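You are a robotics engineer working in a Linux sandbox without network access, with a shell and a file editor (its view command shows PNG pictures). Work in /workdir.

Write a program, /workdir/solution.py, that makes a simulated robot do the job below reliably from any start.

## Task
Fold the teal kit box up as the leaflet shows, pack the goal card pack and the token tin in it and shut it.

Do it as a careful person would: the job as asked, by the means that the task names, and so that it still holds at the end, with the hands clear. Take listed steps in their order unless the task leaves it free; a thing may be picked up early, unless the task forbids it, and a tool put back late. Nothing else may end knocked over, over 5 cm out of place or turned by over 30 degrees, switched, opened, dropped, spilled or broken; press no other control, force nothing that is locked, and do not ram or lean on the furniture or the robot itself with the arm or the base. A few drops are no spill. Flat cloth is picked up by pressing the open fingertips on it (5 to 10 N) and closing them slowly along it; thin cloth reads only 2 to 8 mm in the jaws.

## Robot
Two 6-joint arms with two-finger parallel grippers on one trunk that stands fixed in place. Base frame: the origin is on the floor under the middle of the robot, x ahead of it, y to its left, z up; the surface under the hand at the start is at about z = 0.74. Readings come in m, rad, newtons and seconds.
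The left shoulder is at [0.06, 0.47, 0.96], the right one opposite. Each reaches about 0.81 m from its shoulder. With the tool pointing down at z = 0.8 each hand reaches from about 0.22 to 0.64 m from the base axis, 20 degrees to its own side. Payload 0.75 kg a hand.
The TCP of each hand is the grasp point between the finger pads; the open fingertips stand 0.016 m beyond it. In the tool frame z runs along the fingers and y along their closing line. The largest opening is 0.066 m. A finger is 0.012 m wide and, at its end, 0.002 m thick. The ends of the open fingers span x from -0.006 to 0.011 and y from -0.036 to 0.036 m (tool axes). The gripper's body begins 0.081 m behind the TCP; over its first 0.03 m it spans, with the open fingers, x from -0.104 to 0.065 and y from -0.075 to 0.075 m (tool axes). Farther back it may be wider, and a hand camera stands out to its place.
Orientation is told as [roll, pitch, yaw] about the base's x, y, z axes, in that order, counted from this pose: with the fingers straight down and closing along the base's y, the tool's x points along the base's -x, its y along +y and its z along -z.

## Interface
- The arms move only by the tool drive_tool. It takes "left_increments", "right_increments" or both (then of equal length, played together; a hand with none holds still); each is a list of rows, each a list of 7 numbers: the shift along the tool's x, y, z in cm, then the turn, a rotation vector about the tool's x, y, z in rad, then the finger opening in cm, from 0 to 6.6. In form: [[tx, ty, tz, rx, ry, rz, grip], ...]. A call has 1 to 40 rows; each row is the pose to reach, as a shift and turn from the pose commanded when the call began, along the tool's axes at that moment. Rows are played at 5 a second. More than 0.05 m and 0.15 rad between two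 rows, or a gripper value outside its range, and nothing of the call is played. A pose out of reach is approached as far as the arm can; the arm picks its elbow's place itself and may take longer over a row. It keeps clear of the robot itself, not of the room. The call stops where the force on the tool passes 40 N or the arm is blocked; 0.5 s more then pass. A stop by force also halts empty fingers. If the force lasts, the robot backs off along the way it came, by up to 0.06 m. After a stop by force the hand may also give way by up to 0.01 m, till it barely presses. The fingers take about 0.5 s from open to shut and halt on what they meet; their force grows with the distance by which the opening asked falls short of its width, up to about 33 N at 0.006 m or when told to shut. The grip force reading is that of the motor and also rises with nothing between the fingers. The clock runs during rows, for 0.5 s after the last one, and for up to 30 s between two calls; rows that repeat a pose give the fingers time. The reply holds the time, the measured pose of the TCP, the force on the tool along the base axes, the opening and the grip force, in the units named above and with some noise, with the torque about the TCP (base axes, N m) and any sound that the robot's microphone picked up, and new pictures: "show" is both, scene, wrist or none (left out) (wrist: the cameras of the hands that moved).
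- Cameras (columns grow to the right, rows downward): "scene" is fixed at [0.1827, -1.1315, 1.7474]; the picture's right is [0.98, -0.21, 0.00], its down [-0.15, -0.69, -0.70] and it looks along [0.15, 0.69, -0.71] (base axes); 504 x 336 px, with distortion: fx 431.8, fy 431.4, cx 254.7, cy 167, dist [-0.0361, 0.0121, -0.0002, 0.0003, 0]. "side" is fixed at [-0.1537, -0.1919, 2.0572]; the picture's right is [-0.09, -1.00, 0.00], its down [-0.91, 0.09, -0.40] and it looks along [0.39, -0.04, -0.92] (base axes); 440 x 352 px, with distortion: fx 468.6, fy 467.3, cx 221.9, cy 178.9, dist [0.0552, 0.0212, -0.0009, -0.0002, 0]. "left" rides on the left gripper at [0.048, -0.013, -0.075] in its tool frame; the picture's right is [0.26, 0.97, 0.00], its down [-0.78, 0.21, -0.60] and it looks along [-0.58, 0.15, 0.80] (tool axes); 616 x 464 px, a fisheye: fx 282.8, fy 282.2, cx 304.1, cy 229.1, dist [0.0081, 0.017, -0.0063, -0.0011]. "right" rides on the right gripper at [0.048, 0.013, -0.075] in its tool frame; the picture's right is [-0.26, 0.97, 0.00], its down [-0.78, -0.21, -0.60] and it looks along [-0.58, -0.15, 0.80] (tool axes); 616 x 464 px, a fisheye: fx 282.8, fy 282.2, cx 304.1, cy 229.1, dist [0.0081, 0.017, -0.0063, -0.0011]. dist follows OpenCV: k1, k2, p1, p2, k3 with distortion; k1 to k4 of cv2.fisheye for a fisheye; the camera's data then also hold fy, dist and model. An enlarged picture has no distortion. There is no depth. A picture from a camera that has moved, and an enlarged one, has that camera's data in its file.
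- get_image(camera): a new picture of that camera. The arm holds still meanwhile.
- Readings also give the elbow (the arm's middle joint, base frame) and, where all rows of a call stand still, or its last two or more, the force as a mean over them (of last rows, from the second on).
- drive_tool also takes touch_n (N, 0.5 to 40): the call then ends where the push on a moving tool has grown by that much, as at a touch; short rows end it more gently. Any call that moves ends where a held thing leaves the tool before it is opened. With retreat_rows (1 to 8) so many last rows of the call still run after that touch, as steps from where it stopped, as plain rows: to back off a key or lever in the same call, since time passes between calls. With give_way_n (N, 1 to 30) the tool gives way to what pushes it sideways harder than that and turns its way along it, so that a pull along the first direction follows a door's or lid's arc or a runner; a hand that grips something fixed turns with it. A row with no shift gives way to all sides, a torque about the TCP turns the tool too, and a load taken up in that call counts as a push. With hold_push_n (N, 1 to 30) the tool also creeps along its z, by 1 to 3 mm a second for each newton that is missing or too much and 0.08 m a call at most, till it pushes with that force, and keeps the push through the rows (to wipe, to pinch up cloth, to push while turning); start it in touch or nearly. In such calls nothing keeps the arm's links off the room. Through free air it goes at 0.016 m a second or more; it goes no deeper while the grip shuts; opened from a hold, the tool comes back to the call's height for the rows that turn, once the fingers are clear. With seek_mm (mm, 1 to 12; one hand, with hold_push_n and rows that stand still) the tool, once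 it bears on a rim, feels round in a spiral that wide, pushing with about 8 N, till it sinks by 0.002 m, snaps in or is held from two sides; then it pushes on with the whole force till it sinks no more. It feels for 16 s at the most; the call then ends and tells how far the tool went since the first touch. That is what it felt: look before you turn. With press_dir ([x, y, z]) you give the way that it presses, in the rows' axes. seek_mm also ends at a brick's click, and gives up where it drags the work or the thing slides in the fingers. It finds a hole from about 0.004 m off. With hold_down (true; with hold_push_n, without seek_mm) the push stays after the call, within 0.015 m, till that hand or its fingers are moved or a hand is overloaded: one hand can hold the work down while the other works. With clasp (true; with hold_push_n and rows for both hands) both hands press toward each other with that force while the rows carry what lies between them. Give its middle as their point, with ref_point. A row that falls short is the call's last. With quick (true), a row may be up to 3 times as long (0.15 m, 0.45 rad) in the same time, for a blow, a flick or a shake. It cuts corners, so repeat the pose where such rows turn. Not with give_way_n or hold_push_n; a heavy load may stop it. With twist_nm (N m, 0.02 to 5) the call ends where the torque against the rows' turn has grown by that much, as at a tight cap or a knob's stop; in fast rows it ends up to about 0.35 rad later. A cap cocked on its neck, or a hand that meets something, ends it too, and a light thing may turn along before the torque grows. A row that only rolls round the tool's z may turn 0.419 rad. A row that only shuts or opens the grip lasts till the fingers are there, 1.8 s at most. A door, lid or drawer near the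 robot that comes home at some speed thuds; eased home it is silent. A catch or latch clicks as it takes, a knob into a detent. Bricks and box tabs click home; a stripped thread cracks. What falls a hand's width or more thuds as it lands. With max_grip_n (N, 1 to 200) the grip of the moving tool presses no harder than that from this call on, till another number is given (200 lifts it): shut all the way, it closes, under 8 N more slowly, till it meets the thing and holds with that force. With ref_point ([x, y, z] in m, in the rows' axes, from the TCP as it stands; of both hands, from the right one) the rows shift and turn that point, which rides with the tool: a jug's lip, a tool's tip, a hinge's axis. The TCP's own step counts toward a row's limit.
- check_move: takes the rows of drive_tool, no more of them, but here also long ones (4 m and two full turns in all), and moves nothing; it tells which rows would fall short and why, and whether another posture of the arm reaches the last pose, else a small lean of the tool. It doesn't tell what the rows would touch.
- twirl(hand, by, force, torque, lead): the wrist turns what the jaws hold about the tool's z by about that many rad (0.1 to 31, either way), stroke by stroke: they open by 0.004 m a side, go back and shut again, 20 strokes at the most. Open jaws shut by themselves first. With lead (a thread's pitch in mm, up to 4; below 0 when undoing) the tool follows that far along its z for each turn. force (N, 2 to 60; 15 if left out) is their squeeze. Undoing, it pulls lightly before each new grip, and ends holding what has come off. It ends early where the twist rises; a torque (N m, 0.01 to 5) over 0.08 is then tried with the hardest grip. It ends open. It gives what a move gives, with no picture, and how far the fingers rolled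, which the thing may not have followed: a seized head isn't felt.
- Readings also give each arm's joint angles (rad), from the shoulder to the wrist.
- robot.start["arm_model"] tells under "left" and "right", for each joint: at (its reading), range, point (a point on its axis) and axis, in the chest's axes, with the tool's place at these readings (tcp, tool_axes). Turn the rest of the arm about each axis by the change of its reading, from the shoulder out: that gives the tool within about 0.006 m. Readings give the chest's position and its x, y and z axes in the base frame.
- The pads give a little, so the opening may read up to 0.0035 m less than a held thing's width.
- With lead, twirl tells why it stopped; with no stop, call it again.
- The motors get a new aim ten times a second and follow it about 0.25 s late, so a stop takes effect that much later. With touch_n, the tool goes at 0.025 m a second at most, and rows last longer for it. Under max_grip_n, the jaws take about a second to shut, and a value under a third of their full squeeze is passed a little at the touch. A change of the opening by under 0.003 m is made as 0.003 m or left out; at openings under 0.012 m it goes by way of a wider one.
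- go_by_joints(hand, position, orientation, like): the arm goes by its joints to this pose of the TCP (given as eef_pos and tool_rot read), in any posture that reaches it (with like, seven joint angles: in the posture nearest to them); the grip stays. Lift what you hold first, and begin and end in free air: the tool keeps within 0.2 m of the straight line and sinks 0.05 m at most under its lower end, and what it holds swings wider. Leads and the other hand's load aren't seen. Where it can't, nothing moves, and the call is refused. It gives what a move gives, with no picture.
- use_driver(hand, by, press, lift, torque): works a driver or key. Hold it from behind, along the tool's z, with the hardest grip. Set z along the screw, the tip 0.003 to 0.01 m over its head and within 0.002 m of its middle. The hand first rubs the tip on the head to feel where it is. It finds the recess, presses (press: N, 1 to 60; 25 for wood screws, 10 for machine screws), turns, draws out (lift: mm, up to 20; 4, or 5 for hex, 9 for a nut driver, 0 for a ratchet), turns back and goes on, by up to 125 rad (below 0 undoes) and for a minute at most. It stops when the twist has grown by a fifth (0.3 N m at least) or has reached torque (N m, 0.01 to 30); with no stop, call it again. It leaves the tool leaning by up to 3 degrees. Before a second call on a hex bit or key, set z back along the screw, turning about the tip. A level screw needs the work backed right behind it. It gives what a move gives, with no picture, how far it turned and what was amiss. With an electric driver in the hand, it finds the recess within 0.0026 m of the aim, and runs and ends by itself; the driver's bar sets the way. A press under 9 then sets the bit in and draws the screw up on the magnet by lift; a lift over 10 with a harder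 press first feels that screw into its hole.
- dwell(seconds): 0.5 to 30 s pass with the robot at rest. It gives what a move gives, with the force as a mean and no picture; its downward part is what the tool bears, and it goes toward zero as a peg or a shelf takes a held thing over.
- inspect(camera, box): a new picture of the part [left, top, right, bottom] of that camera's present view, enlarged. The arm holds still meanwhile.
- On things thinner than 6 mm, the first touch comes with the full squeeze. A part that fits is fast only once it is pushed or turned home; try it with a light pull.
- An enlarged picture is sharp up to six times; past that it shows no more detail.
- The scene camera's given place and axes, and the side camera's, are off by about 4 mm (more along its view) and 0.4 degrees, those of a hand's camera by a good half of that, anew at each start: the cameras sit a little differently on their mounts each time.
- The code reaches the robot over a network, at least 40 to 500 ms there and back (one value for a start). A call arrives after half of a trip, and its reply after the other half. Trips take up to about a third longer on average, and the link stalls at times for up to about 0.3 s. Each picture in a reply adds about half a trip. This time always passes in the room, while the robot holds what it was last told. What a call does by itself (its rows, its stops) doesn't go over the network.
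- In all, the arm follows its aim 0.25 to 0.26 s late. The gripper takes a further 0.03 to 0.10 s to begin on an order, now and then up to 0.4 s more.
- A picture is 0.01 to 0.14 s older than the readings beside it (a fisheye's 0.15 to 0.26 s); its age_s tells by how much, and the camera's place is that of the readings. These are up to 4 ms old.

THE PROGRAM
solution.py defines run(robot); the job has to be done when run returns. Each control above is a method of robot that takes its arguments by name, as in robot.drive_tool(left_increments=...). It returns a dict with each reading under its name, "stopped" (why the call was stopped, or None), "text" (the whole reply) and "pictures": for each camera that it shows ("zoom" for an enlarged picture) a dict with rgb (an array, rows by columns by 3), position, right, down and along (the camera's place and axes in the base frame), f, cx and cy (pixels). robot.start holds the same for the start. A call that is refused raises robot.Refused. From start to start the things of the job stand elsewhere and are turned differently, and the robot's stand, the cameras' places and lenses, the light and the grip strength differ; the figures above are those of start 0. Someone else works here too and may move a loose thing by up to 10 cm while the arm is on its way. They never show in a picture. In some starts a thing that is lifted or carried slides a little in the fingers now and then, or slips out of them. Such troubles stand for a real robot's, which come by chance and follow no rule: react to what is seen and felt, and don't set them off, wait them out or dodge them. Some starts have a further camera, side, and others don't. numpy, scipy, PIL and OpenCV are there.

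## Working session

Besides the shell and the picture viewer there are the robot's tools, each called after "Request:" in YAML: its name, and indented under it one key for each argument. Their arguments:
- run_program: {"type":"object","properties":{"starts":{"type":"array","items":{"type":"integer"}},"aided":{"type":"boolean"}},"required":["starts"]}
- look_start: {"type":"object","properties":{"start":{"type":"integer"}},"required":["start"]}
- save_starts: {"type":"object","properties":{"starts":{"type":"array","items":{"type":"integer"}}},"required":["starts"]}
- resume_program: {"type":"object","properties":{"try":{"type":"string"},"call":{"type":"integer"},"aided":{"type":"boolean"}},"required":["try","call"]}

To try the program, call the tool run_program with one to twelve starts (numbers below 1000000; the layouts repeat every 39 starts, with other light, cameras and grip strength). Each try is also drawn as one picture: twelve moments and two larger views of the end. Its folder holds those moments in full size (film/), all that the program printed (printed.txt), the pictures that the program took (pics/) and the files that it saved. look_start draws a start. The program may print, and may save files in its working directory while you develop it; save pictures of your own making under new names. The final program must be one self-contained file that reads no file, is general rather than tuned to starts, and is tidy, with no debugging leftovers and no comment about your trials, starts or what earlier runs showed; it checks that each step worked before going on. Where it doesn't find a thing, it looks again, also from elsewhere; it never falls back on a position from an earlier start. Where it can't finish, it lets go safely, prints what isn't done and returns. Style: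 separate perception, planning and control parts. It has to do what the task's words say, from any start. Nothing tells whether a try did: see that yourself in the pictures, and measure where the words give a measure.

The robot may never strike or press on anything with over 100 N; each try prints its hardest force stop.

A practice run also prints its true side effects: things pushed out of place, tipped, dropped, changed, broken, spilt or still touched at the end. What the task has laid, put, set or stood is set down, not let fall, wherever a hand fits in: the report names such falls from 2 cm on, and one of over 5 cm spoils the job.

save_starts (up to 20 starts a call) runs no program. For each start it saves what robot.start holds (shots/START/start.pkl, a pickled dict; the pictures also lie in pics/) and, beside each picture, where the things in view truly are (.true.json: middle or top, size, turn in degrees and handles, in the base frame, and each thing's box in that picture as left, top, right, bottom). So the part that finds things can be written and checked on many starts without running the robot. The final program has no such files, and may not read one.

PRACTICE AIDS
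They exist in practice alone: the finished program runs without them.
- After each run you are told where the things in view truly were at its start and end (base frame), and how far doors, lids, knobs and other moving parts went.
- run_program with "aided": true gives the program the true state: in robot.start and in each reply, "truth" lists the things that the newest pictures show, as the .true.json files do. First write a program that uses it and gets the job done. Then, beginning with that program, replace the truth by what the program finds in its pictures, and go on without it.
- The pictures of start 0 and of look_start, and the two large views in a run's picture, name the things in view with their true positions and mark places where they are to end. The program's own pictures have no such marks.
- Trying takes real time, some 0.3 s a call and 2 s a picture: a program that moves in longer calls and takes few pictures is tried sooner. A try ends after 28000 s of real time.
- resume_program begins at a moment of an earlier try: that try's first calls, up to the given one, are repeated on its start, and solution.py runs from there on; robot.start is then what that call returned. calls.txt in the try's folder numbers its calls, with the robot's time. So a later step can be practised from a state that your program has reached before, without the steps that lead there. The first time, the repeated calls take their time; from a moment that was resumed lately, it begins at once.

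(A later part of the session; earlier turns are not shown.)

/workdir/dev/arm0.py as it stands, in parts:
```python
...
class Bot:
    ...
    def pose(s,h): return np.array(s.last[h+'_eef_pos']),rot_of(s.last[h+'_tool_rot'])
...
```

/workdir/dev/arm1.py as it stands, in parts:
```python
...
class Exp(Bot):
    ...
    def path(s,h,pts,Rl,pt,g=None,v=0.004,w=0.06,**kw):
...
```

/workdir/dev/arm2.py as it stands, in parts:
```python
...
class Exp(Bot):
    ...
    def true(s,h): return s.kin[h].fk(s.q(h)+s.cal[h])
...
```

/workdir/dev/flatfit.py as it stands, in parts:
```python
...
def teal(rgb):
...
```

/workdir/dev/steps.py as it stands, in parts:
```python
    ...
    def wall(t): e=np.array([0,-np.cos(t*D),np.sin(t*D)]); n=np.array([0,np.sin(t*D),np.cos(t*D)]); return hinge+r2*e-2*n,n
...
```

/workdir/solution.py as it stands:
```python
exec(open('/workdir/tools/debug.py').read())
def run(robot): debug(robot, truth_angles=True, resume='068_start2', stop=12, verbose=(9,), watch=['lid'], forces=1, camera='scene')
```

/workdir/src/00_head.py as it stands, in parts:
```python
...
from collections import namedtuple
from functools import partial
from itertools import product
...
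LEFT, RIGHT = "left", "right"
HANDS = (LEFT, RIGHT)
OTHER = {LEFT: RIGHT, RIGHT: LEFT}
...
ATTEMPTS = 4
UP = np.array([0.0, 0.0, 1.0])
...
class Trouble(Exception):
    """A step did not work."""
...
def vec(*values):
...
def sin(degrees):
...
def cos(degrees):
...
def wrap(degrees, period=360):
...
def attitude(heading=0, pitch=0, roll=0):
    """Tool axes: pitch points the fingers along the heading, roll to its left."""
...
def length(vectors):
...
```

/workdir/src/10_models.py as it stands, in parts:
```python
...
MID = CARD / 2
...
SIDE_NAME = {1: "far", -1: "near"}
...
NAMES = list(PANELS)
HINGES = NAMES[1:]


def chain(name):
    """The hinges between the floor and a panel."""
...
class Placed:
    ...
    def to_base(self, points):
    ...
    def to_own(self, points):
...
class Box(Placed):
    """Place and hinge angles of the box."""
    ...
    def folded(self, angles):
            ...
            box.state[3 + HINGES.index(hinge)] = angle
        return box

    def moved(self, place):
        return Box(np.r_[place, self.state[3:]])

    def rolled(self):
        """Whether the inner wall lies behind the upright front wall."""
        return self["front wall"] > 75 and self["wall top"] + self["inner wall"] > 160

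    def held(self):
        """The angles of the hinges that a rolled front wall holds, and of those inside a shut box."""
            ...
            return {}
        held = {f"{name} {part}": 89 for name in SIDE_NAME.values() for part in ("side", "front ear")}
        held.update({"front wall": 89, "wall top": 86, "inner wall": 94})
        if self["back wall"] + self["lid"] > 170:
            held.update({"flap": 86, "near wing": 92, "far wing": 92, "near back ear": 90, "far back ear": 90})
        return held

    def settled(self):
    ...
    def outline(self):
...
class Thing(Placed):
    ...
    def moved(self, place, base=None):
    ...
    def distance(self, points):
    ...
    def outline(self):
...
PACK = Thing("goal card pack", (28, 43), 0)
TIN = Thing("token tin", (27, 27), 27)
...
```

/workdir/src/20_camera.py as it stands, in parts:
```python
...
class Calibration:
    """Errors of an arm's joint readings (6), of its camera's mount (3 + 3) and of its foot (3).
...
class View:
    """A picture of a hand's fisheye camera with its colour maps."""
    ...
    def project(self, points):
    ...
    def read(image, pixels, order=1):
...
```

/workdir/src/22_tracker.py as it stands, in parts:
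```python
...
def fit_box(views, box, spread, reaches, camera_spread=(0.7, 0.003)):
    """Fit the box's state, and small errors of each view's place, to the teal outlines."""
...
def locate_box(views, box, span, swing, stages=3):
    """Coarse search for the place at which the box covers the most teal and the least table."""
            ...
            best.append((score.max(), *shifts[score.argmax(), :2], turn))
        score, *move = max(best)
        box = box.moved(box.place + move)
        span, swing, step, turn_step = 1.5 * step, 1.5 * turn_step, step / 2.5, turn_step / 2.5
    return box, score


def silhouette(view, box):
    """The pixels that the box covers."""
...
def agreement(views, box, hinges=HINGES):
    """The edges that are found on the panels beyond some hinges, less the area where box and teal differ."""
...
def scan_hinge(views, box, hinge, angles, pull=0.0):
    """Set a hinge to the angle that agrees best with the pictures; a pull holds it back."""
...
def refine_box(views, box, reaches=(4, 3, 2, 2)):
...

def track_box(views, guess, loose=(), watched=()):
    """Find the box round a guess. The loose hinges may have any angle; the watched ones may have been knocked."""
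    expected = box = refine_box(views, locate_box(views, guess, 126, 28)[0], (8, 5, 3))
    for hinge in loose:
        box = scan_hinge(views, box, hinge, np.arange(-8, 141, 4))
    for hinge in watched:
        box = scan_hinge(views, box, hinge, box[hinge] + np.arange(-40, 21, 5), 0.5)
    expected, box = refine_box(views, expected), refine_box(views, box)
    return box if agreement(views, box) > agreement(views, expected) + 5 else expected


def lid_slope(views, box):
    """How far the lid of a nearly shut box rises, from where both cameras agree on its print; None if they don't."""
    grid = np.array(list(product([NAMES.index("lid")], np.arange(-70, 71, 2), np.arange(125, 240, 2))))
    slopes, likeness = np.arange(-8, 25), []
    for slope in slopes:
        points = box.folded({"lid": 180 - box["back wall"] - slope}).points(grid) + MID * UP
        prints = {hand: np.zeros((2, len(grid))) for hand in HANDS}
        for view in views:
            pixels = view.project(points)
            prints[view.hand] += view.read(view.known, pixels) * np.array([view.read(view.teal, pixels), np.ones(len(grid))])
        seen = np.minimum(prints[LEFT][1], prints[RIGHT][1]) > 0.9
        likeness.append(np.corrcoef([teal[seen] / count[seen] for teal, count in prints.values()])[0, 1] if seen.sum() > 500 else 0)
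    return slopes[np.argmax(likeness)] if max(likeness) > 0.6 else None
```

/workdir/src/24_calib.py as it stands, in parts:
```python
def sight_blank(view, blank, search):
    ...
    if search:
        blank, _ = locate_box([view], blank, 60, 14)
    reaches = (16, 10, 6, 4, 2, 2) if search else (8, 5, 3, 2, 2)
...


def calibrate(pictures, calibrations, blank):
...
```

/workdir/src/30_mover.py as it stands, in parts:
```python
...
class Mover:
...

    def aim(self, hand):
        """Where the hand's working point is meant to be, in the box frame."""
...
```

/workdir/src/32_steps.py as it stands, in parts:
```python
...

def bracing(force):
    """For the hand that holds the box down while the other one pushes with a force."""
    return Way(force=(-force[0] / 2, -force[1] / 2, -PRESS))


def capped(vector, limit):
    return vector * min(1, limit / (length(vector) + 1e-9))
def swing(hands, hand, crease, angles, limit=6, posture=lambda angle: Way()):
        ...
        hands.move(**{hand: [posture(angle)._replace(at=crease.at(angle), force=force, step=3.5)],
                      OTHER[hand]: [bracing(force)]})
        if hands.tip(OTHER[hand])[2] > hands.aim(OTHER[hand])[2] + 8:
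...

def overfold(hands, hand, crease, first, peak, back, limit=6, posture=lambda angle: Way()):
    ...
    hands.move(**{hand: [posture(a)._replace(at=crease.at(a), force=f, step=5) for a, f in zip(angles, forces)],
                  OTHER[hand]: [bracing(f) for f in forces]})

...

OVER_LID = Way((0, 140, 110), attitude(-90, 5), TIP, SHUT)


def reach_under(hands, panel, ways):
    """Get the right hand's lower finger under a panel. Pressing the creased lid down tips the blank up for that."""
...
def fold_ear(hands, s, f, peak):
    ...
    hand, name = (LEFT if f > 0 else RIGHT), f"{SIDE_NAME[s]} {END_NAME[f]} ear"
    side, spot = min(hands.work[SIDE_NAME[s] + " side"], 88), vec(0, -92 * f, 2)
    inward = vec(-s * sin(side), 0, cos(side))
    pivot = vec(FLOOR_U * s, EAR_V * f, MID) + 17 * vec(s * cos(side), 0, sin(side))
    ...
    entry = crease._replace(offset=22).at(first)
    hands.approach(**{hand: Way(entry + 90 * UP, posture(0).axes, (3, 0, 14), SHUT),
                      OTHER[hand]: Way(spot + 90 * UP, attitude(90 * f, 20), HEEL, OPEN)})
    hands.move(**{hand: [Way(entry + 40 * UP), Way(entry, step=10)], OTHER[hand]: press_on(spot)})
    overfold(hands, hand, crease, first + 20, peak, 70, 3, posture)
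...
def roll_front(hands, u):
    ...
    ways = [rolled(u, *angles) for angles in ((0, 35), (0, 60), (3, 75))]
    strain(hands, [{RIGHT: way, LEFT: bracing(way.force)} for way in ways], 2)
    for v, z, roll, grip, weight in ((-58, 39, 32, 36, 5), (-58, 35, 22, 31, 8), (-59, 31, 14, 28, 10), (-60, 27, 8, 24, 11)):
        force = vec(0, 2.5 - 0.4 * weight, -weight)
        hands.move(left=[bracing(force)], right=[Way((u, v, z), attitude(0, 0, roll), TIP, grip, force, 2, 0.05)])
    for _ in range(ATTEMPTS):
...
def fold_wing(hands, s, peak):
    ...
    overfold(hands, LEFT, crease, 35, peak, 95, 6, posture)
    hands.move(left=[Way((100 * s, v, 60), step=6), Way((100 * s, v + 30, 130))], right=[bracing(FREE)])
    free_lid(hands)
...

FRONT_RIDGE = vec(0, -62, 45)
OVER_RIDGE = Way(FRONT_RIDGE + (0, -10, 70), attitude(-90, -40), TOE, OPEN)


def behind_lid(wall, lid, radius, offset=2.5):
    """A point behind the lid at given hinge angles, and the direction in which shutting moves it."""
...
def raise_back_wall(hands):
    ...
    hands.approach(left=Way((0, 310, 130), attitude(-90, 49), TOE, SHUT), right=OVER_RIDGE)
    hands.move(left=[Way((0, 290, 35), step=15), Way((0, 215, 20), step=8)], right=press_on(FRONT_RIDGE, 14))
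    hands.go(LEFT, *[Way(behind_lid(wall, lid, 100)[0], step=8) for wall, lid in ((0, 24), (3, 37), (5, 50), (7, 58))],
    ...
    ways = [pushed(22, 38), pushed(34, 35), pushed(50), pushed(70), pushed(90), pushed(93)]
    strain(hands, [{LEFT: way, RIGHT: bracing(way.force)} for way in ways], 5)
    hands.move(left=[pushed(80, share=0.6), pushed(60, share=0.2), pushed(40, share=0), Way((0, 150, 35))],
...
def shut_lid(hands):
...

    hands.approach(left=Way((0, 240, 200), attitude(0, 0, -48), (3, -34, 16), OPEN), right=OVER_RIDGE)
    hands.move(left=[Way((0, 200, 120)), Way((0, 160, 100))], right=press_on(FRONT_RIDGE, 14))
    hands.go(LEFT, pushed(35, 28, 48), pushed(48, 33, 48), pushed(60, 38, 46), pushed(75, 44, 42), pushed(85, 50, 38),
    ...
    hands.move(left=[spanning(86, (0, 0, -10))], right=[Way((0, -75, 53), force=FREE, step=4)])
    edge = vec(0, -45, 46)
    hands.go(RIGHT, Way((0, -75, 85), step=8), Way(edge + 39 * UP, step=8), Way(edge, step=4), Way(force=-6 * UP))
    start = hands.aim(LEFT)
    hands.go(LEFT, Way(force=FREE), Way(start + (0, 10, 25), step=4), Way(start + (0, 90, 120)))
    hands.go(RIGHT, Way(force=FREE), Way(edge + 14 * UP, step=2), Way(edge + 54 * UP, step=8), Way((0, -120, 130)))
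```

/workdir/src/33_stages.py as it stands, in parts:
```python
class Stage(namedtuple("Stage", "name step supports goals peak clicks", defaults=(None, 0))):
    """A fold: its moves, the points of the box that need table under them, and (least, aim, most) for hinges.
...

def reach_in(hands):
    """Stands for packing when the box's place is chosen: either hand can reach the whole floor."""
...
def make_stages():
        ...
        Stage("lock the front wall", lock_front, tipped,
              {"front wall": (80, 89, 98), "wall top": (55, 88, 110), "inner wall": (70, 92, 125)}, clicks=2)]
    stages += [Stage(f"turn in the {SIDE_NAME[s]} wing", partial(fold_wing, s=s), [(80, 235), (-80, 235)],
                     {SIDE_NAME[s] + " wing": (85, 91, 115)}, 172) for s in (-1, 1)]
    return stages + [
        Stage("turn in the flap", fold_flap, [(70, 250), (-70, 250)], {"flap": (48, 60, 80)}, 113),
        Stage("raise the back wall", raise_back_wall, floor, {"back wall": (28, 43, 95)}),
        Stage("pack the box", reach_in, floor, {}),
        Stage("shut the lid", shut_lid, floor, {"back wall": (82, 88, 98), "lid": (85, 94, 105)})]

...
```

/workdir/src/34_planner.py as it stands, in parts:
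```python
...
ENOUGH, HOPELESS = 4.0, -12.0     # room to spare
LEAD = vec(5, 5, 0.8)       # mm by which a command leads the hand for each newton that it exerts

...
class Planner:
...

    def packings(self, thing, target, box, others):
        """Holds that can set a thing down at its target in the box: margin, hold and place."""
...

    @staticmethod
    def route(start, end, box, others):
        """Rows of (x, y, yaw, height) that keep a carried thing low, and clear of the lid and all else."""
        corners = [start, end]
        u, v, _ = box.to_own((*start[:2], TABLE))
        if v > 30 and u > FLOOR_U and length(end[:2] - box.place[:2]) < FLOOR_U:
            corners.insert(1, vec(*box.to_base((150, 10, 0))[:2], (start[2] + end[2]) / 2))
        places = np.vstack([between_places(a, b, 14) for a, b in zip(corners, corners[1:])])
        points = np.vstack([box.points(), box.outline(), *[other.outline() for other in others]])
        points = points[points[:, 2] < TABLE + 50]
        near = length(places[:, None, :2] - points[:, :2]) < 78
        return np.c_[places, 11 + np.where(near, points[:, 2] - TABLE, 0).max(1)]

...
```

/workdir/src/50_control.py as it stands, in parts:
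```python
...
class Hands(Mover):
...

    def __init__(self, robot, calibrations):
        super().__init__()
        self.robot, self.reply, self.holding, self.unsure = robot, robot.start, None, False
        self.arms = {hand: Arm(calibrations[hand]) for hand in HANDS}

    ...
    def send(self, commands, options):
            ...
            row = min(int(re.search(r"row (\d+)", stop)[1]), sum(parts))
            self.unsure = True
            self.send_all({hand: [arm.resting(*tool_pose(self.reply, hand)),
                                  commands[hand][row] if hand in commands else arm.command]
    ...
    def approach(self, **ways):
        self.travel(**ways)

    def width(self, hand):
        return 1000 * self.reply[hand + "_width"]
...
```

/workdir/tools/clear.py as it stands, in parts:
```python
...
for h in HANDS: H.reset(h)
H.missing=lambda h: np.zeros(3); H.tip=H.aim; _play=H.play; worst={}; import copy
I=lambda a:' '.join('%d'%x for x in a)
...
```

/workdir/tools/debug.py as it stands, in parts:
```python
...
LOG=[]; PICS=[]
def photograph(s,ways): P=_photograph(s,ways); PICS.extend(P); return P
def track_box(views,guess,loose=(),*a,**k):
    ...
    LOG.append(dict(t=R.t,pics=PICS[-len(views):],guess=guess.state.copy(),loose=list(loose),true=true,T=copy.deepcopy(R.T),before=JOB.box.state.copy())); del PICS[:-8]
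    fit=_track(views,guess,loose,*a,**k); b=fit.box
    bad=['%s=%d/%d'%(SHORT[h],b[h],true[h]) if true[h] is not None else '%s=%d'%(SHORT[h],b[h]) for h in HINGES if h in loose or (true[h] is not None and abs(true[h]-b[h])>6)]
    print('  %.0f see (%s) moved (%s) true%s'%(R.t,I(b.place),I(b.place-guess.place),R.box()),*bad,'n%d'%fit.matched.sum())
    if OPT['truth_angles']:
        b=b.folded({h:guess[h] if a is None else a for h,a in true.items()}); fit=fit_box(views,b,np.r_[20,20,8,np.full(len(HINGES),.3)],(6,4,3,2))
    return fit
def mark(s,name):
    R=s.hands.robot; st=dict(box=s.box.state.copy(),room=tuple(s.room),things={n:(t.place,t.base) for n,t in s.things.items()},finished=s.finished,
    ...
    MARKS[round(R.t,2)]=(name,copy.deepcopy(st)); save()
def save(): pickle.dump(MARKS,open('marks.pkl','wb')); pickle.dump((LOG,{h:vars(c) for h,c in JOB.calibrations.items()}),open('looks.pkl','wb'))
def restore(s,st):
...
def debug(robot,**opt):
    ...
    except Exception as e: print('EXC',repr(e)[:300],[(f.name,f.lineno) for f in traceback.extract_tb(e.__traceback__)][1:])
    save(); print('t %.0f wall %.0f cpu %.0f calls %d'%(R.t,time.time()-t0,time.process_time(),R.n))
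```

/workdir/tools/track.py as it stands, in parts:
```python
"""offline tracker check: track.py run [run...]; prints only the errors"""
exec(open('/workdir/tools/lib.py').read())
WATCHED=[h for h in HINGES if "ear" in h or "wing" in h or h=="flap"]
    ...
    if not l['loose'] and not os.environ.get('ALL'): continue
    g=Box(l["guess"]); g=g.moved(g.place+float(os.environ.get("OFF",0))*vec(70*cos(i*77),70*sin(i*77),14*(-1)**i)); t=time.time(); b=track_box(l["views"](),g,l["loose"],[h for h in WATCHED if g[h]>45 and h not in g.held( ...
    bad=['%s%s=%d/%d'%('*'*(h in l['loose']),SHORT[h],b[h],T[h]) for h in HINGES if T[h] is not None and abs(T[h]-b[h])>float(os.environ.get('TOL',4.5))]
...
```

View /tmp/m.png

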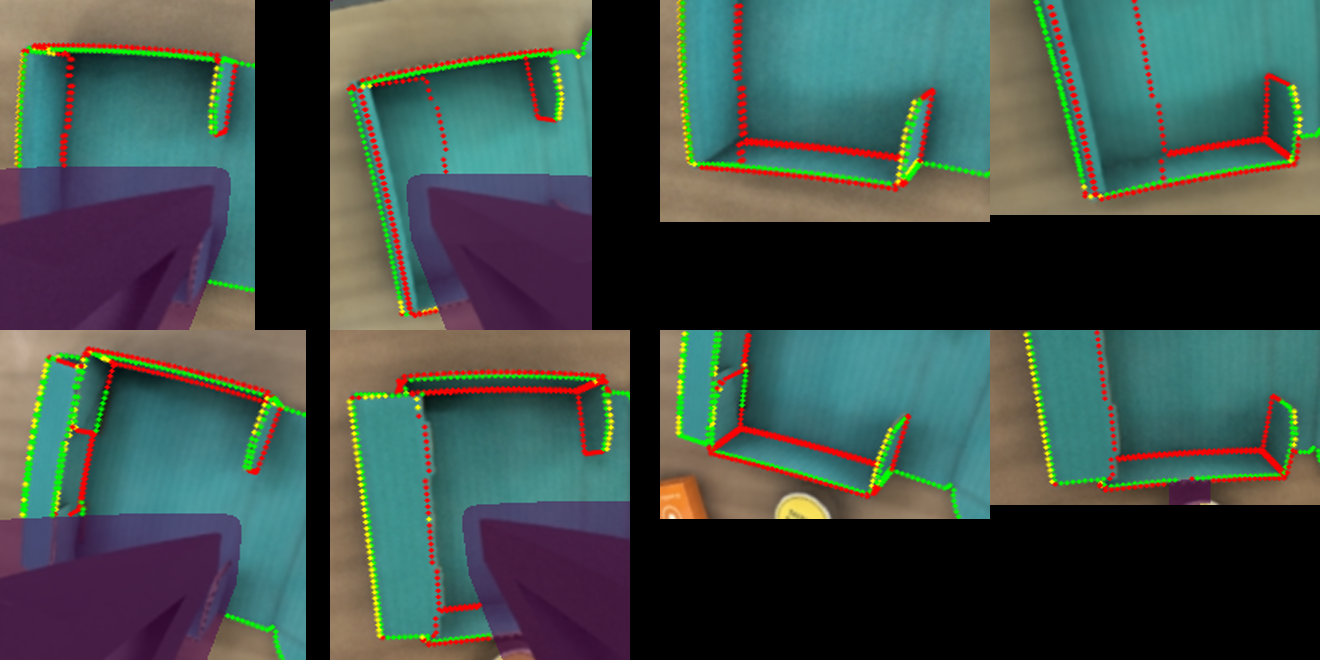

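```bash
cd /workdir; df -h /workdir | tail -1; python3 - <<'E'
import sys,re; sys.path.insert(0,'/workdir/tools'); from sub import sub
sub('src/10_models.py','''        """Whether the inner wall lies behind the upright front wall."""
        return self["front wall"] > 75 and self["wall top"] + self["inner wall"] > 160
''','''        """Whether the inner wall is down behind the front wall; nothing else keeps that upright."""
        return self["front wall"] > 75

    def shut(self):
        """Whether the lid is so far down that its flap is inside."""
        return self.rolled() and self["back wall"] + self["lid"] > 165
''')
sub('src/10_models.py','''        if self["back wall"] + self["lid"] > 170:
''','''        if self.shut():
''')
# bracing keeps the holder's own press
f='src/32_steps.py'
sub(f,'''def bracing(force):
    """For the hand that holds the box down while the other one pushes with a force."""
    return Way(force=(-force[0] / 2, -force[1] / 2, -PRESS))


''','')
sub('src/30_mover.py','''    def aim(self, hand):''','''    def bracing(self, hand, force=FREE):
        """The waypoint for a hand that holds the box down while the other one pushes with a force."""
        return Way(force=(-force[0] / 2, -force[1] / 2, self.pose[hand].force[2]))

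    def aim(self, hand):''')
s=open(f).read()
s=s.replace('OTHER[hand]: [bracing(force)]','OTHER[hand]: [hands.bracing(OTHER[hand], force)]').replace('OTHER[hand]: [bracing(f) for f in forces]','OTHER[hand]: [hands.bracing(OTHER[hand], f) for f in forces]')
s=s.replace('LEFT: bracing(way.force)','LEFT: hands.bracing(LEFT, way.force)').replace('left=[bracing(force)]','left=[hands.bracing(LEFT, force)]')
s=s.replace('right=[bracing(FREE)]','right=[hands.bracing(RIGHT)]').replace('RIGHT: bracing(way.force)','RIGHT: hands.bracing(RIGHT, way.force)')
s=s.replace('''FRONT_RIDGE = vec(0, -62, 45)
OVER_RIDGE = Way(FRONT_RIDGE + (0, -10, 70), attitude(-90, -40), TOE, OPEN)


''','')
s=s.replace('''OVER_LID = Way((0, 140, 110), attitude(-90, 5), TIP, SHUT)
''','''OVER_LID = Way((0, 140, 110), attitude(-90, 5), TIP, SHUT)
FRONT_RIDGE, RIDGE_PRESS = vec(0, -62, 45), 15.0
OVER_RIDGE = Way(FRONT_RIDGE + (0, -10, 70), attitude(-90, -40), TOE, OPEN)
''').replace('press_on(FRONT_RIDGE, 14)','press_on(FRONT_RIDGE, RIDGE_PRESS)')
s=s.replace('''    side, spot = min(hands.work[SIDE_NAME[s] + " side"], 88), vec(0, -92 * f, 2)
''','''    side, spot, press = min(hands.work[SIDE_NAME[s] + " side"], 88), vec(0, -92 * f, 2), PRESS
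    holder = Way(spot + 90 * UP, attitude(90 * f, 20), HEEL, OPEN)
    if hands.work.rolled():
        holder, spot, press = OVER_RIDGE, FRONT_RIDGE, RIDGE_PRESS
''').replace('''    hands.approach(**{hand: Way(entry + 90 * UP, posture(0).axes, (3, 0, 14), SHUT),
                      OTHER[hand]: Way(spot + 90 * UP, attitude(90 * f, 20), HEEL, OPEN)})
    hands.move(**{hand: [Way(entry + 40 * UP), Way(entry, step=10)], OTHER[hand]: press_on(spot)})''','''    hands.approach(**{hand: Way(entry + 90 * UP, posture(first).axes, (3, 0, 14), SHUT), OTHER[hand]: holder})
    hands.move(**{hand: [Way(entry + 40 * UP), Way(entry, step=10)], OTHER[hand]: press_on(spot, press)})''')
s=s.replace('''    hands.approach(left=Way((0, 240, 200), attitude(0, 0, -48), (3, -34, 16), OPEN), right=OVER_RIDGE)
''','''    edge = vec(0, -45, 46)
    if hands.work.shut():
        hands.approach(right=OVER_RIDGE._replace(at=edge + 80 * UP, axes=attitude(-90, -25)))
        hands.go(RIGHT, Way(edge + 45 * UP), Way(edge, step=4), Way(force=-16 * UP), Way(rows=3), *lift_off(edge))
        return
    hands.approach(left=Way((0, 240, 200), attitude(0, 0, -48), (3, -34, 16), OPEN), right=OVER_RIDGE)
''').replace('''    edge = vec(0, -45, 46)
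    hands.go(RIGHT, Way((0, -75, 85)''','''    hands.go(RIGHT, Way((0, -75, 85)''')
open(f,'w').write(s)
f='src/33_stages.py'
s=open(f).read()
a=s.index('class Stage'); b=s.index('def reach_in')
s=s[:a]+'''class Stage(namedtuple("Stage", "name step supports goals peak clicks needs", defaults=(None, 0, ()))):
    """A fold: its moves, the points of the box that need table under them, and (least, aim, most) for hinges.

    The first of the goals is the hinge that the step bends up to the peak angle, if it has one.
    Some folds are also heard to click home, and some need earlier folds to be still in place.
    """

    @property
    def hinge(self):
        return next(iter(self.goals), None)

    def act(self, hands, more=0):
        return self.step(hands) if self.peak is None else self.step(hands, peak=min(self.peak + more, 185))

    def expected(self, box):
        return box.folded({hinge: aim for hinge, (_, aim, _) in self.goals.items()}).settled()

    def done(self, box, slack=0):
        return all(least - slack <= box[hinge] <= most + slack for hinge, (least, _, most) in self.goals.items())


'''+s[b:]
s=s.replace('''"inner wall": (70, 92, 125)}, clicks=2)]''','''"inner wall": (70, 92, 125)},
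              clicks=2, needs=FRONT_EARS)]''')
s=s.replace('''{"flap": (48, 60, 80)}, 113),''','''{"flap": (48, 60, 80)}, 113, needs=WINGS),''')
s=s.replace('''{"back wall": (28, 43, 95)}),''','''{"back wall": (28, 43, 95)},
              needs=(*BACK_EARS, *WINGS, "flap")),''')
s=s.replace('''{"back wall": (82, 88, 98), "lid": (85, 94, 105)}''','''{"back wall": (80, 87, 98), "lid": (89, 94, 105)}''')
open(f,'w').write(s)
sub('src/10_models.py','''HINGES = NAMES[1:]
''','''HINGES = NAMES[1:]
SIDES, FRONT_EARS, BACK_EARS, WINGS = (tuple(f"{name} {part}" for name in SIDE_NAME.values())
                                       for part in ("side", "front ear", "back ear", "wing"))
''')
sub('src/10_models.py','''        held = {f"{name} {part}": 89 for name in SIDE_NAME.values() for part in ("side", "front ear")}
        held.update({"front wall": 89, "wall top": 86, "inner wall": 94})
        if self.shut():
            held.update({"flap": 86, "near wing": 92, "far wing": 92, "near back ear": 90, "far back ear": 90})
''','''        held = dict.fromkeys(("front wall", *SIDES, *FRONT_EARS), 89) | {"wall top": 86, "inner wall": 94}
        if self.shut():
            held |= dict.fromkeys((*BACK_EARS, *WINGS), 92) | {"flap": 86}
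''')
f='src/22_tracker.py'
sub(f,'''def track_box(views, guess, loose=(), watched=()):
    """Find the box round a guess. The loose hinges may have any angle; the watched ones may have been knocked."""
    expected = box = refine_box(views, locate_box(views, guess, 126, 28)[0], (8, 5, 3))
    for hinge in loose:
        box = scan_hinge(views, box, hinge, np.arange(-8, 141, 4))
    for hinge in watched:
        box = scan_hinge(views, box, hinge, box[hinge] + np.arange(-40, 21, 5), 0.5)
    expected, box = refine_box(views, expected), refine_box(views, box)
    return box if agreement(views, box) > agreement(views, expected) + 5 else expected


def lid_slope(views, box):
    """How far the lid of a nearly shut box rises, from where both cameras agree on its print; None if they don't."""
    grid = np.array(list(product([NAMES.index("lid")], np.arange(-70, 71, 2), np.arange(125, 240, 2))))
    slopes, likeness = np.arange(-8, 25), []
    for slope in slopes:
        points = box.folded({"lid": 180 - box["back wall"] - slope}).points(grid) + MID * UP
        prints = {hand: np.zeros((2, len(grid))) for hand in HANDS}
        for view in views:
            pixels = view.project(points)
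            prints[view.hand] += view.read(view.known, pixels) * np.array([view.read(view.teal, pixels), np.ones(len(grid))])
        seen = np.minimum(prints[LEFT][1], prints[RIGHT][1]) > 0.9
        likeness.append(np.corrcoef([teal[seen] / count[seen] for teal, count in prints.values()])[0, 1] if seen.sum() > 500 else 0)
    return slopes[np.argmax(likeness)] if max(likeness) > 0.6 else None
''','''def level_lid(views, box):
    """Measure the lid of a shut box by the angle at which both hands' cameras agree on its print."""
    grid = np.array(list(product([NAMES.index("lid")], np.arange(-70, 71, 2), np.arange(125, 240, 2))))

    def likeness(trial):
        points, prints, counts = trial.points(grid) + MID * UP, np.zeros((2, len(grid))), np.zeros((2, len(grid)))
        for view in views:
            pixels = view.project(points)
            known = view.read(view.known, pixels)
            prints[HANDS.index(view.hand)] += known * view.read(view.teal, pixels)
            counts[HANDS.index(view.hand)] += known
        seen = counts.min(0) > 0.9
        return np.corrcoef(prints[:, seen] / counts[:, seen])[0, 1] if seen.sum() > 500 else 0

    best = max((box.folded({"back wall": 87, "lid": angle}) for angle in range(66, 102)), key=likeness)
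    return best if likeness(best) > 0.6 else box


def track_box(views, guess, loose=()):
    """Find the box round a guess. The loose hinges may have any angle, and free folds may have been knocked."""
    expected = box = refine_box(views, locate_box(views, guess, 126, 28), (8, 5, 3))
    for hinge in loose:
        box = scan_hinge(views, box, hinge, np.arange(-8, 141, 4))
    for hinge in (*FRONT_EARS, *BACK_EARS, *WINGS, "flap"):
        if box[hinge] > 45 and hinge not in (*loose, *box.held()):
            box = scan_hinge(views, box, hinge, box[hinge] + np.arange(-40, 21, 5), 0.5)
    expected, box = refine_box(views, expected), refine_box(views, box)
    box = box if agreement(views, box) > agreement(views, expected) + 5 else expected
    return level_lid(views, box) if box.shut() else box
''')
sub(f,'''        score, *move = max(best)
        box = box.moved(box.place + move)
''','''        box = box.moved(box.place + max(best)[1:])
''')
sub(f,'''    return box, score


def silhouette''','''    return box


def teal_share(views, box):
    """Of the places where the box should be seen, the share that is teal."""
    cover = np.concatenate([view.read(view.cover, view.project(box.points()), 0) for view in views])
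    return (cover > 0).sum() / ((cover != 0).sum() + 1)


def silhouette''')
sub('src/24_calib.py','blank, _ = locate_box','blank = locate_box')
f='src/50_control.py'
sub(f,'''        self.robot, self.reply, self.holding, self.unsure = robot, robot.start, None, False
''','''        self.robot, self.reply, self.holding, self.on_arrival = robot, robot.start, None, on_arrival
''')
sub(f,'def __init__(self, robot, calibrations):\n        super','def __init__(self, robot, calibrations, on_arrival):\n        super')
sub(f,'            self.unsure = True\n','')
sub(f,'''        self.travel(**ways)

    def width''','''        """Go to where a step begins, and have the cameras check what lies below."""
        self.travel(rest=1, show="wrist", **ways)
        self.on_arrival([(hand, self.reply["pictures"][hand]) for hand in ways])

    def width''')
sub('src/34_planner.py','''    def packings(self, thing''','''    @staticmethod
    def berth(thing, box, others):
        """A thing's place in the box, which is its usual one unless something lies there, and the gap round it."""
        reach, usual = vec(69, 52) - thing.half, vec(BERTHS[thing.name], 0)
        spots = np.array([usual, *product(*(np.linspace(-r, r, 15) for r in reach))])
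        places = np.c_[box.to_base(np.c_[spots, np.zeros(len(spots))])[:, :2], np.full(len(spots), box.place[2])]
        rims = carried(thing.moved((0, 0, 0), 0).outline(), places)
        gaps = np.min([np.full(len(spots), 8.0), *[other.distance(rims).min(1) for other in others]], 0)
        best = (gaps - 0.02 * length(spots - usual)).argmax()
        return places[best], gaps[best]

    def packings(self, thing''')
sub('src/34_planner.py','LEAD = vec','BERTHS = {PACK.name: 27.0, TIN.name: -38.0}\nLEAD = vec')
E
cat > src/60_job.py <<'E'
# ======================================================================================
# The job
# ======================================================================================

class Job:
    """Keeps what is known of the scene and works through the stages, looking after each."""

    def __init__(self, robot):
        self.calibrations = {hand: Calibration(hand, robot.start) for hand in HANDS}
        self.hands = Hands(robot, self.calibrations, self.check_box)
        self.box, self.room, self.planner = Box(), None, None
        self.things = {thing.name: thing for thing in (PACK, TIN)}
        self.finished, self.doubted = 0, None

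    def attempt(self, action, *arguments):
        """Run an action; if it goes wrong, get the hands clear. Tells whether it ran through."""
        try:
            action(*arguments)
            return True
        except Trouble as trouble:
            print(f"Trying again: {trouble}")
            self.hands.back_off()
            return False

    # ---- looking

    def photograph(self, *viewpoints):
        """Take a picture with each hand from each pair of waypoints."""
        pictures = []
        for ways in viewpoints:
            self.hands.work = GROUND
            if not any(self.attempt(partial(self.hands.travel, rest=2, show="wrist", **ways)) for _ in range(ATTEMPTS)):
                raise Trouble("the hands can't get to where they look from")
            pictures += [(hand, self.hands.reply["pictures"][hand]) for hand in ways]
        return pictures

    def views(self, pictures):
        return [View(picture, self.calibrations[hand]) for hand, picture in pictures]

    def survey(self):
        """Find the blank, calibrate the arms on it, and find the room and the things."""
        for hand in HANDS:
            self.hands.reset(hand)
        for aside_by in (0, 0, 120, -120):
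            middle = Box((340, aside_by, 0))
            pictures = self.photograph(lookouts(middle))
            self.box = locate_box(self.views(pictures), middle, 240, 90)
            pictures += self.photograph(*[lookouts(self.box, shift, angles) for shift, angles in SURVEY])
            self.box, agreeing = calibrate(pictures, self.calibrations, self.box)
            self.hands.recalibrated()
            if agreeing > 0.75:
                break
            for calibration in self.calibrations.values():
                calibration.errors = np.zeros_like(calibration.errors)
            self.hands.recalibrated()
        else:
            raise Trouble("the flat box isn't seen clearly")
        for hand, calibration in self.calibrations.items():
            calibration.wood = wood_colour(self.views(pair for pair in pictures if pair[0] == hand), self.box)
        views = self.views(pictures)
        self.room = find_room(views, self.box)
        self.planner = Planner(self.room)
        self.find_things(views, list(self.things))

    def look(self, guess, loose=()):
        """Measure the box again, and the things as far as they are in view. Returns the views."""
        for outward in (0, 0, 60, 120):
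            views = self.views(self.photograph(nodding(guess, -9, outward), nodding(guess, 9, outward)))
            self.box = track_box(views, guess, loose)
            if teal_share(views, self.box) < 0.65:
                guess = locate_box(views, guess, 240, 90)
            elif length(self.box.place[:2] - guess.place[:2]) > 70:
                guess = self.box
            else:
                break
        else:
            raise Trouble("the box isn't found")
        if not self.box.shut():
            for name, thing in self.things.items():
                self.things[name] = find_thing(views, thing, self.box, self.room) or thing
        return views

    def check_box(self, pictures):
        """Make sure from close above that the box is still in its place, unless a look has just confirmed that."""
        views = self.views(pictures)
        if self.doubted is None or length(self.doubted - self.box.place[:2]) > 10:
            found = locate_box(views, self.box, 108, 14, 2)
            if length(found.place[:2] - self.box.place[:2]) > 15 and teal_share(views, found) > teal_share(views, self.box) + 0.1:
                self.doubted = self.box.place[:2]
                raise Trouble("the box has moved")
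        self.doubted = None

    def find_things(self, views, names):
        """Find things, if need be from more and more places."""
        viewpoints = [(-22, 0), (-22, 110), (-9, 220), (12, 60), (12, 170), (-35, 50)]
        for name in names:
            while not (found := find_thing(views, self.things[name], self.box, self.room)):
                if not viewpoints:
                    raise Trouble(f"the {name} isn't found")
                views = views[-2:] + self.views(self.photograph(nodding(self.box, *viewpoints.pop(0))))
            self.things[name] = found

    def packed(self, thing):
        u, v = np.abs(self.box.to_own(thing.outline())).max(0)[:2]
        return self.box.rolled() and u < 74 and v < 58

    def loose_things(self):
        return [thing for thing in self.things.values() if not self.packed(thing)]

    def others(self, thing):
        return [other for other in self.things.values() if other.name != thing.name]

    # ---- shifting the box and the things

    def hovering(self, work, holds):
        """Waypoints for the hands above their holds; an idle hand keeps out of the way."""
        self.hands.work = work
        return {hand: aside(self.box, hand, work) for hand in HANDS} | {hold.hand: hover(hold) for hold in holds}

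    def slide_box(self, place, options=None):
        holds = self.planner.box_holds(options or holds_on_box(self.box), self.box, place, self.loose_things())

        def action():
            self.hands.approach(**self.hovering(self.box, holds))
            if holds[0].grips:
                tow(self.hands, holds[0], place)
            else:
                slide(self.hands, holds, place, DRAG_WEIGHT)

        self.look(self.box.moved(place) if self.attempt(action) else self.box)

    def shift_thing(self, shift):
        """Carry out a planned shift, after a close look at the thing from above."""
        thing, hold = shift.thing, shift.hold

        def action():
            self.hands.travel(rest=2, show="wrist", **self.hovering(thing, [hold]))
            views = self.views([(hold.hand, self.hands.reply["pictures"][hold.hand])])
            seen = find_thing(views, thing, self.box, self.room, 30)
            if not seen or length(seen.place[:2] - thing.place[:2]) > 20:
                raise Trouble(f"the {thing.name} has moved")
            turn = 0 if thing.round else wrap(seen.place[2] - thing.place[2], 180)
            self.hands.work = seen = seen.moved((*seen.place[:2], thing.place[2] + turn))
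            if hold.grips:
                route = self.planner.route(seen.place, shift.place, self.box, self.others(thing))
                transfer(self.hands, hold, route, shift.base)
            else:
                slide(self.hands, [hold], shift.place, DRAG_WEIGHT)

        self.attempt(action)
        self.find_things(self.look(self.box), [thing.name])

    def make_room(self, stages):
        """Shift things and the box till the first of the stages can be done."""
        planner = self.planner
        for _ in range(2 * ATTEMPTS):
            things = self.loose_things()
            if planner.margin(stages[0], self.box.place, things) >= ENOUGH:
                return
            thing = planner.in_the_way(stages, self.box, things)
            shift = thing and planner.shift(thing, planner.parking(stages, self.box, thing), self.box, self.others(thing))
            if shift and shift.matters():
                self.shift_thing(shift)
            elif planner.suits(stages[0], self.box.place, things):
                return
            else:
                self.slide_box(planner.station(stages, self.box, things))
        if planner.margin(stages[0], self.box.place, self.loose_things()) <= HOPELESS:
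            raise Trouble(f"there is no room to {stages[0].name}")

    # ---- the stages

    def prepare(self, stages):
        """Make good the folds that the first of the stages needs, and get the box into place for it."""
        stage = stages[0]
        for earlier in STAGES:
            if earlier.hinge in stage.needs and self.box[stage.hinge] < 20 and not earlier.done(self.box, 3):
                self.fold([earlier, *stages])
        self.make_room(stages)
        if stage.step is lock_front and not self.box.rolled():
            # Where the sides lean out, their ears stick up and block the inner wall.
            for s in SIDE_NAME:
                self.slide_box(self.box.place.copy(), pinches_on_side(s))

    def fold(self, stages):
        """Do the first of the stages till it is seen to be done, bending further if it springs back too far."""
        stage, more, clicks = stages[0], 0, self.hands.clicks
        for tries in range(1, ATTEMPTS + 2):
            self.prepare(stages)
            self.hands.work = self.box
            ran = self.attempt(stage.act, self.hands, more)
            self.look(stage.expected(self.box), stage.goals)
            if stage.done(self.box, 2 * max(tries - 2, 0)) and (self.hands.clicks >= clicks + stage.clicks or tries >= 3):
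                return
            aim, angle = stage.goals[stage.hinge][1], self.box[stage.hinge]
            if ran and angle > aim / 2:
                more += np.clip((aim - angle) / 0.7, 0, 20)
        raise Trouble(f"could not {stage.name}")

    def pack(self, stages):
        """Put the things into the box; one that is hard to take is first slid to a better spot."""
        planner = self.planner
        for _ in range(4 * ATTEMPTS):
            if not self.loose_things():
                return
            self.make_room(stages)
            thing = self.loose_things()[0]
            target, gap = planner.berth(thing, self.box, self.others(thing))
            if gap < 3:
                thing, = self.others(thing)
                target, _ = planner.berth(thing, self.box, [])
            scene = target, self.box, self.others(thing)
            shift = planner.packing(thing, *scene)
            if not shift or shift.margin < 0:
                nearer = planner.shift(thing, planner.staging(thing, *scene), *scene[1:])
                shift = nearer if nearer and nearer.matters() else shift
            if not shift:
                break
            self.shift_thing(shift)
        raise Trouble("could not pack the box")

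    def work(self):
        if not self.planner:
            self.survey()
        while self.finished < len(STAGES):
            stages = STAGES[self.finished:]
            (self.fold if stages[0].goals else self.pack)(stages)
            self.finished += 1


def run(robot):
    job = Job(robot)
    try:
        job.work()
        print("The box is folded, packed and shut.")
    except (Trouble, robot.Refused) as trouble:
        print(f"Giving up: {trouble}. Not done: {', '.join(stage.name for stage in STAGES[job.finished:])}.")
        with suppress(Trouble, robot.Refused):
            job.hands.back_off()
E
sed -i 's/^from functools import partial/from contextlib import suppress\nfrom functools import partial/' src/00_head.py
python3 - <<'E'
import sys; sys.path.insert(0,'/workdir/tools'); from sub import sub
f='/workdir/tools/debug.py'
sub(f,"def photograph(s,ways): P=_photograph(s,ways); PICS.extend(P); return P","def photograph(s,*ways): P=_photograph(s,*ways); PICS.extend(P); return P")
sub(f,"fit=_track(views,guess,loose,*a,**k); b=fit.box","b=_track(views,guess,loose,*a,**k)")
sub(f,"'n%d'%fit.matched.sum())","'s%d'%(100*teal_share(views,b)))")
sub(f,"fit=fit_box(views,b,np.r_[20,20,8,np.full(len(HINGES),.3)],(6,4,3,2))\n    return fit","b=fit_box(views,b,np.r_[20,20,8,np.full(len(HINGES),.3)],(6,4,3,2)).box\n    return b")
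sub(f,"if h in loose or (true[h] is not None and abs(true[h]-b[h])>6)]","if h in loose or (true[h] is not None and (abs(true[h]-b[h])>7.5 or abs(true[h]-guess[h])>9))]")
sub(f,"def mark(s,name):","""_check=Job.check_box
def check_box(s,pictures):
    V=s.views(pictures); f=locate_box(V,s.box,108,14,2); a,b,d=teal_share(V,s.box),teal_share(V,f),length(f.place[:2]-s.box.place[:2])
    HOV.append((s.finished,s.box.state.copy(),[s.hands.robot.t],a,b,d,[teal_share(V,s.box.moved(s.box.place+(40*cos(k),40*sin(k),0))) for k in(0,90,180,270)]))
    if b-a>.05: print('  hover %d>%d d%d'%(100*a,100*b,d))
    _check(s,pictures)
Job.check_box=check_box; HOV=[]
def mark(s,name):""")
sub(f,"def save(): pickle.dump(MARKS,open('marks.pkl','wb')); pickle.dump(","def save(all=False): pickle.dump(MARKS,open('marks.pkl','wb')); all and pickle.dump(HOV,open('hov.pkl','wb')); all and pickle.dump(")
sub(f,"    save(); print('t %.0f wall","    save(True); print('t %.0f wall")
sub('/workdir/tools/track.py',',[h for h in WATCHED if g[h]>45 and h not in g.held() and h not in l["loose"]]','')
sub('/workdir/tools/clear.py',"H.missing=lambda","H.approach=H.travel; H.missing=lambda")
E
python3 tools/clear.py 0 3 5 8 12 14 | cut -c1-220; python3 tools/flow.py 0 19; python3 tools/track.py 067_start0 068_start12 064_start0; du -sh runs | cut -f1
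```

```text
/dev/vda        252G  3.5G   78G   5% /
3 turn in the far back ear [348.  -4.   6.] 34s {}
5 turn in the far front ear [334.  24.  -6.] 31s {}
8 lock the front wall [390.  38. -18.] 69s {'hands': (6, 33, 4), 'cmd': (10, 34, 6), 'at': ['-14 74 -83', '64 18 -69', '-10 -84 221']}
12 raise the back wall [ 334. -144.    6.] 36s {'l-box': (1, 9, 12), 'l-table': (15, 2, 30)}
14 shut the lid [334.  -4.   0.] 48s {'l-box': (1, 13, 1)}
1.9GTraceback (most recent call last):
  File "<stdin>", line 3, in <module>
  File "/workdir/tools/sub.py", line 2, in sub
    f='/workdir/'+f; s=open(f).read(); assert s.count(a)>=1,(f,a); open(f,'w').write(s.replace(a,b) if n==0 else s.replace(a,b,n))
                       ~~~~^^^
FileNotFoundError: [Errno 2] No such file or directory: '/workdir//workdir/tools/debug.py'
Traceback (most recent call last):
  File "/workdir/tools/flow.py", line 17, in <module>
    if st.step is lock_front: J.square_sides()
                              ^^^^^^^^^^^^^^
AttributeError: 'Job' object has no attribute 'square_sides'
Traceback (most recent call last):
  File "/workdir/tools/track.py", line 9, in <module>
    g=Box(l["guess"]); g=g.moved(g.place+float(os.environ.get("OFF",0))*vec(70*cos(i*77),70*sin(i*77),14*(-1)**i)); t=time.time(); b=track_box(l["views"](),g,l["loose"],[h for h in WATCHED if g[h]>45 and h not in g.held() and h not in l["loose"]]); tt=max(tt,time.time()-t); T=l['true']; d=b.place-l['truebox'].place
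                                                                                                                                     ~~~~~~~~~^^^^^^^^^^^^^^^^^^^^^^^^^^^^^^^^^^^^^^^^^^^^^^^^^^^^^^^^^^^^^^^^^^^^^^^^^^^^^^^^^^^^^^^^^^^^^^^^^^^^^^^^^
TypeError: track_box() takes from 2 to 3 positional arguments but 4 were given
```

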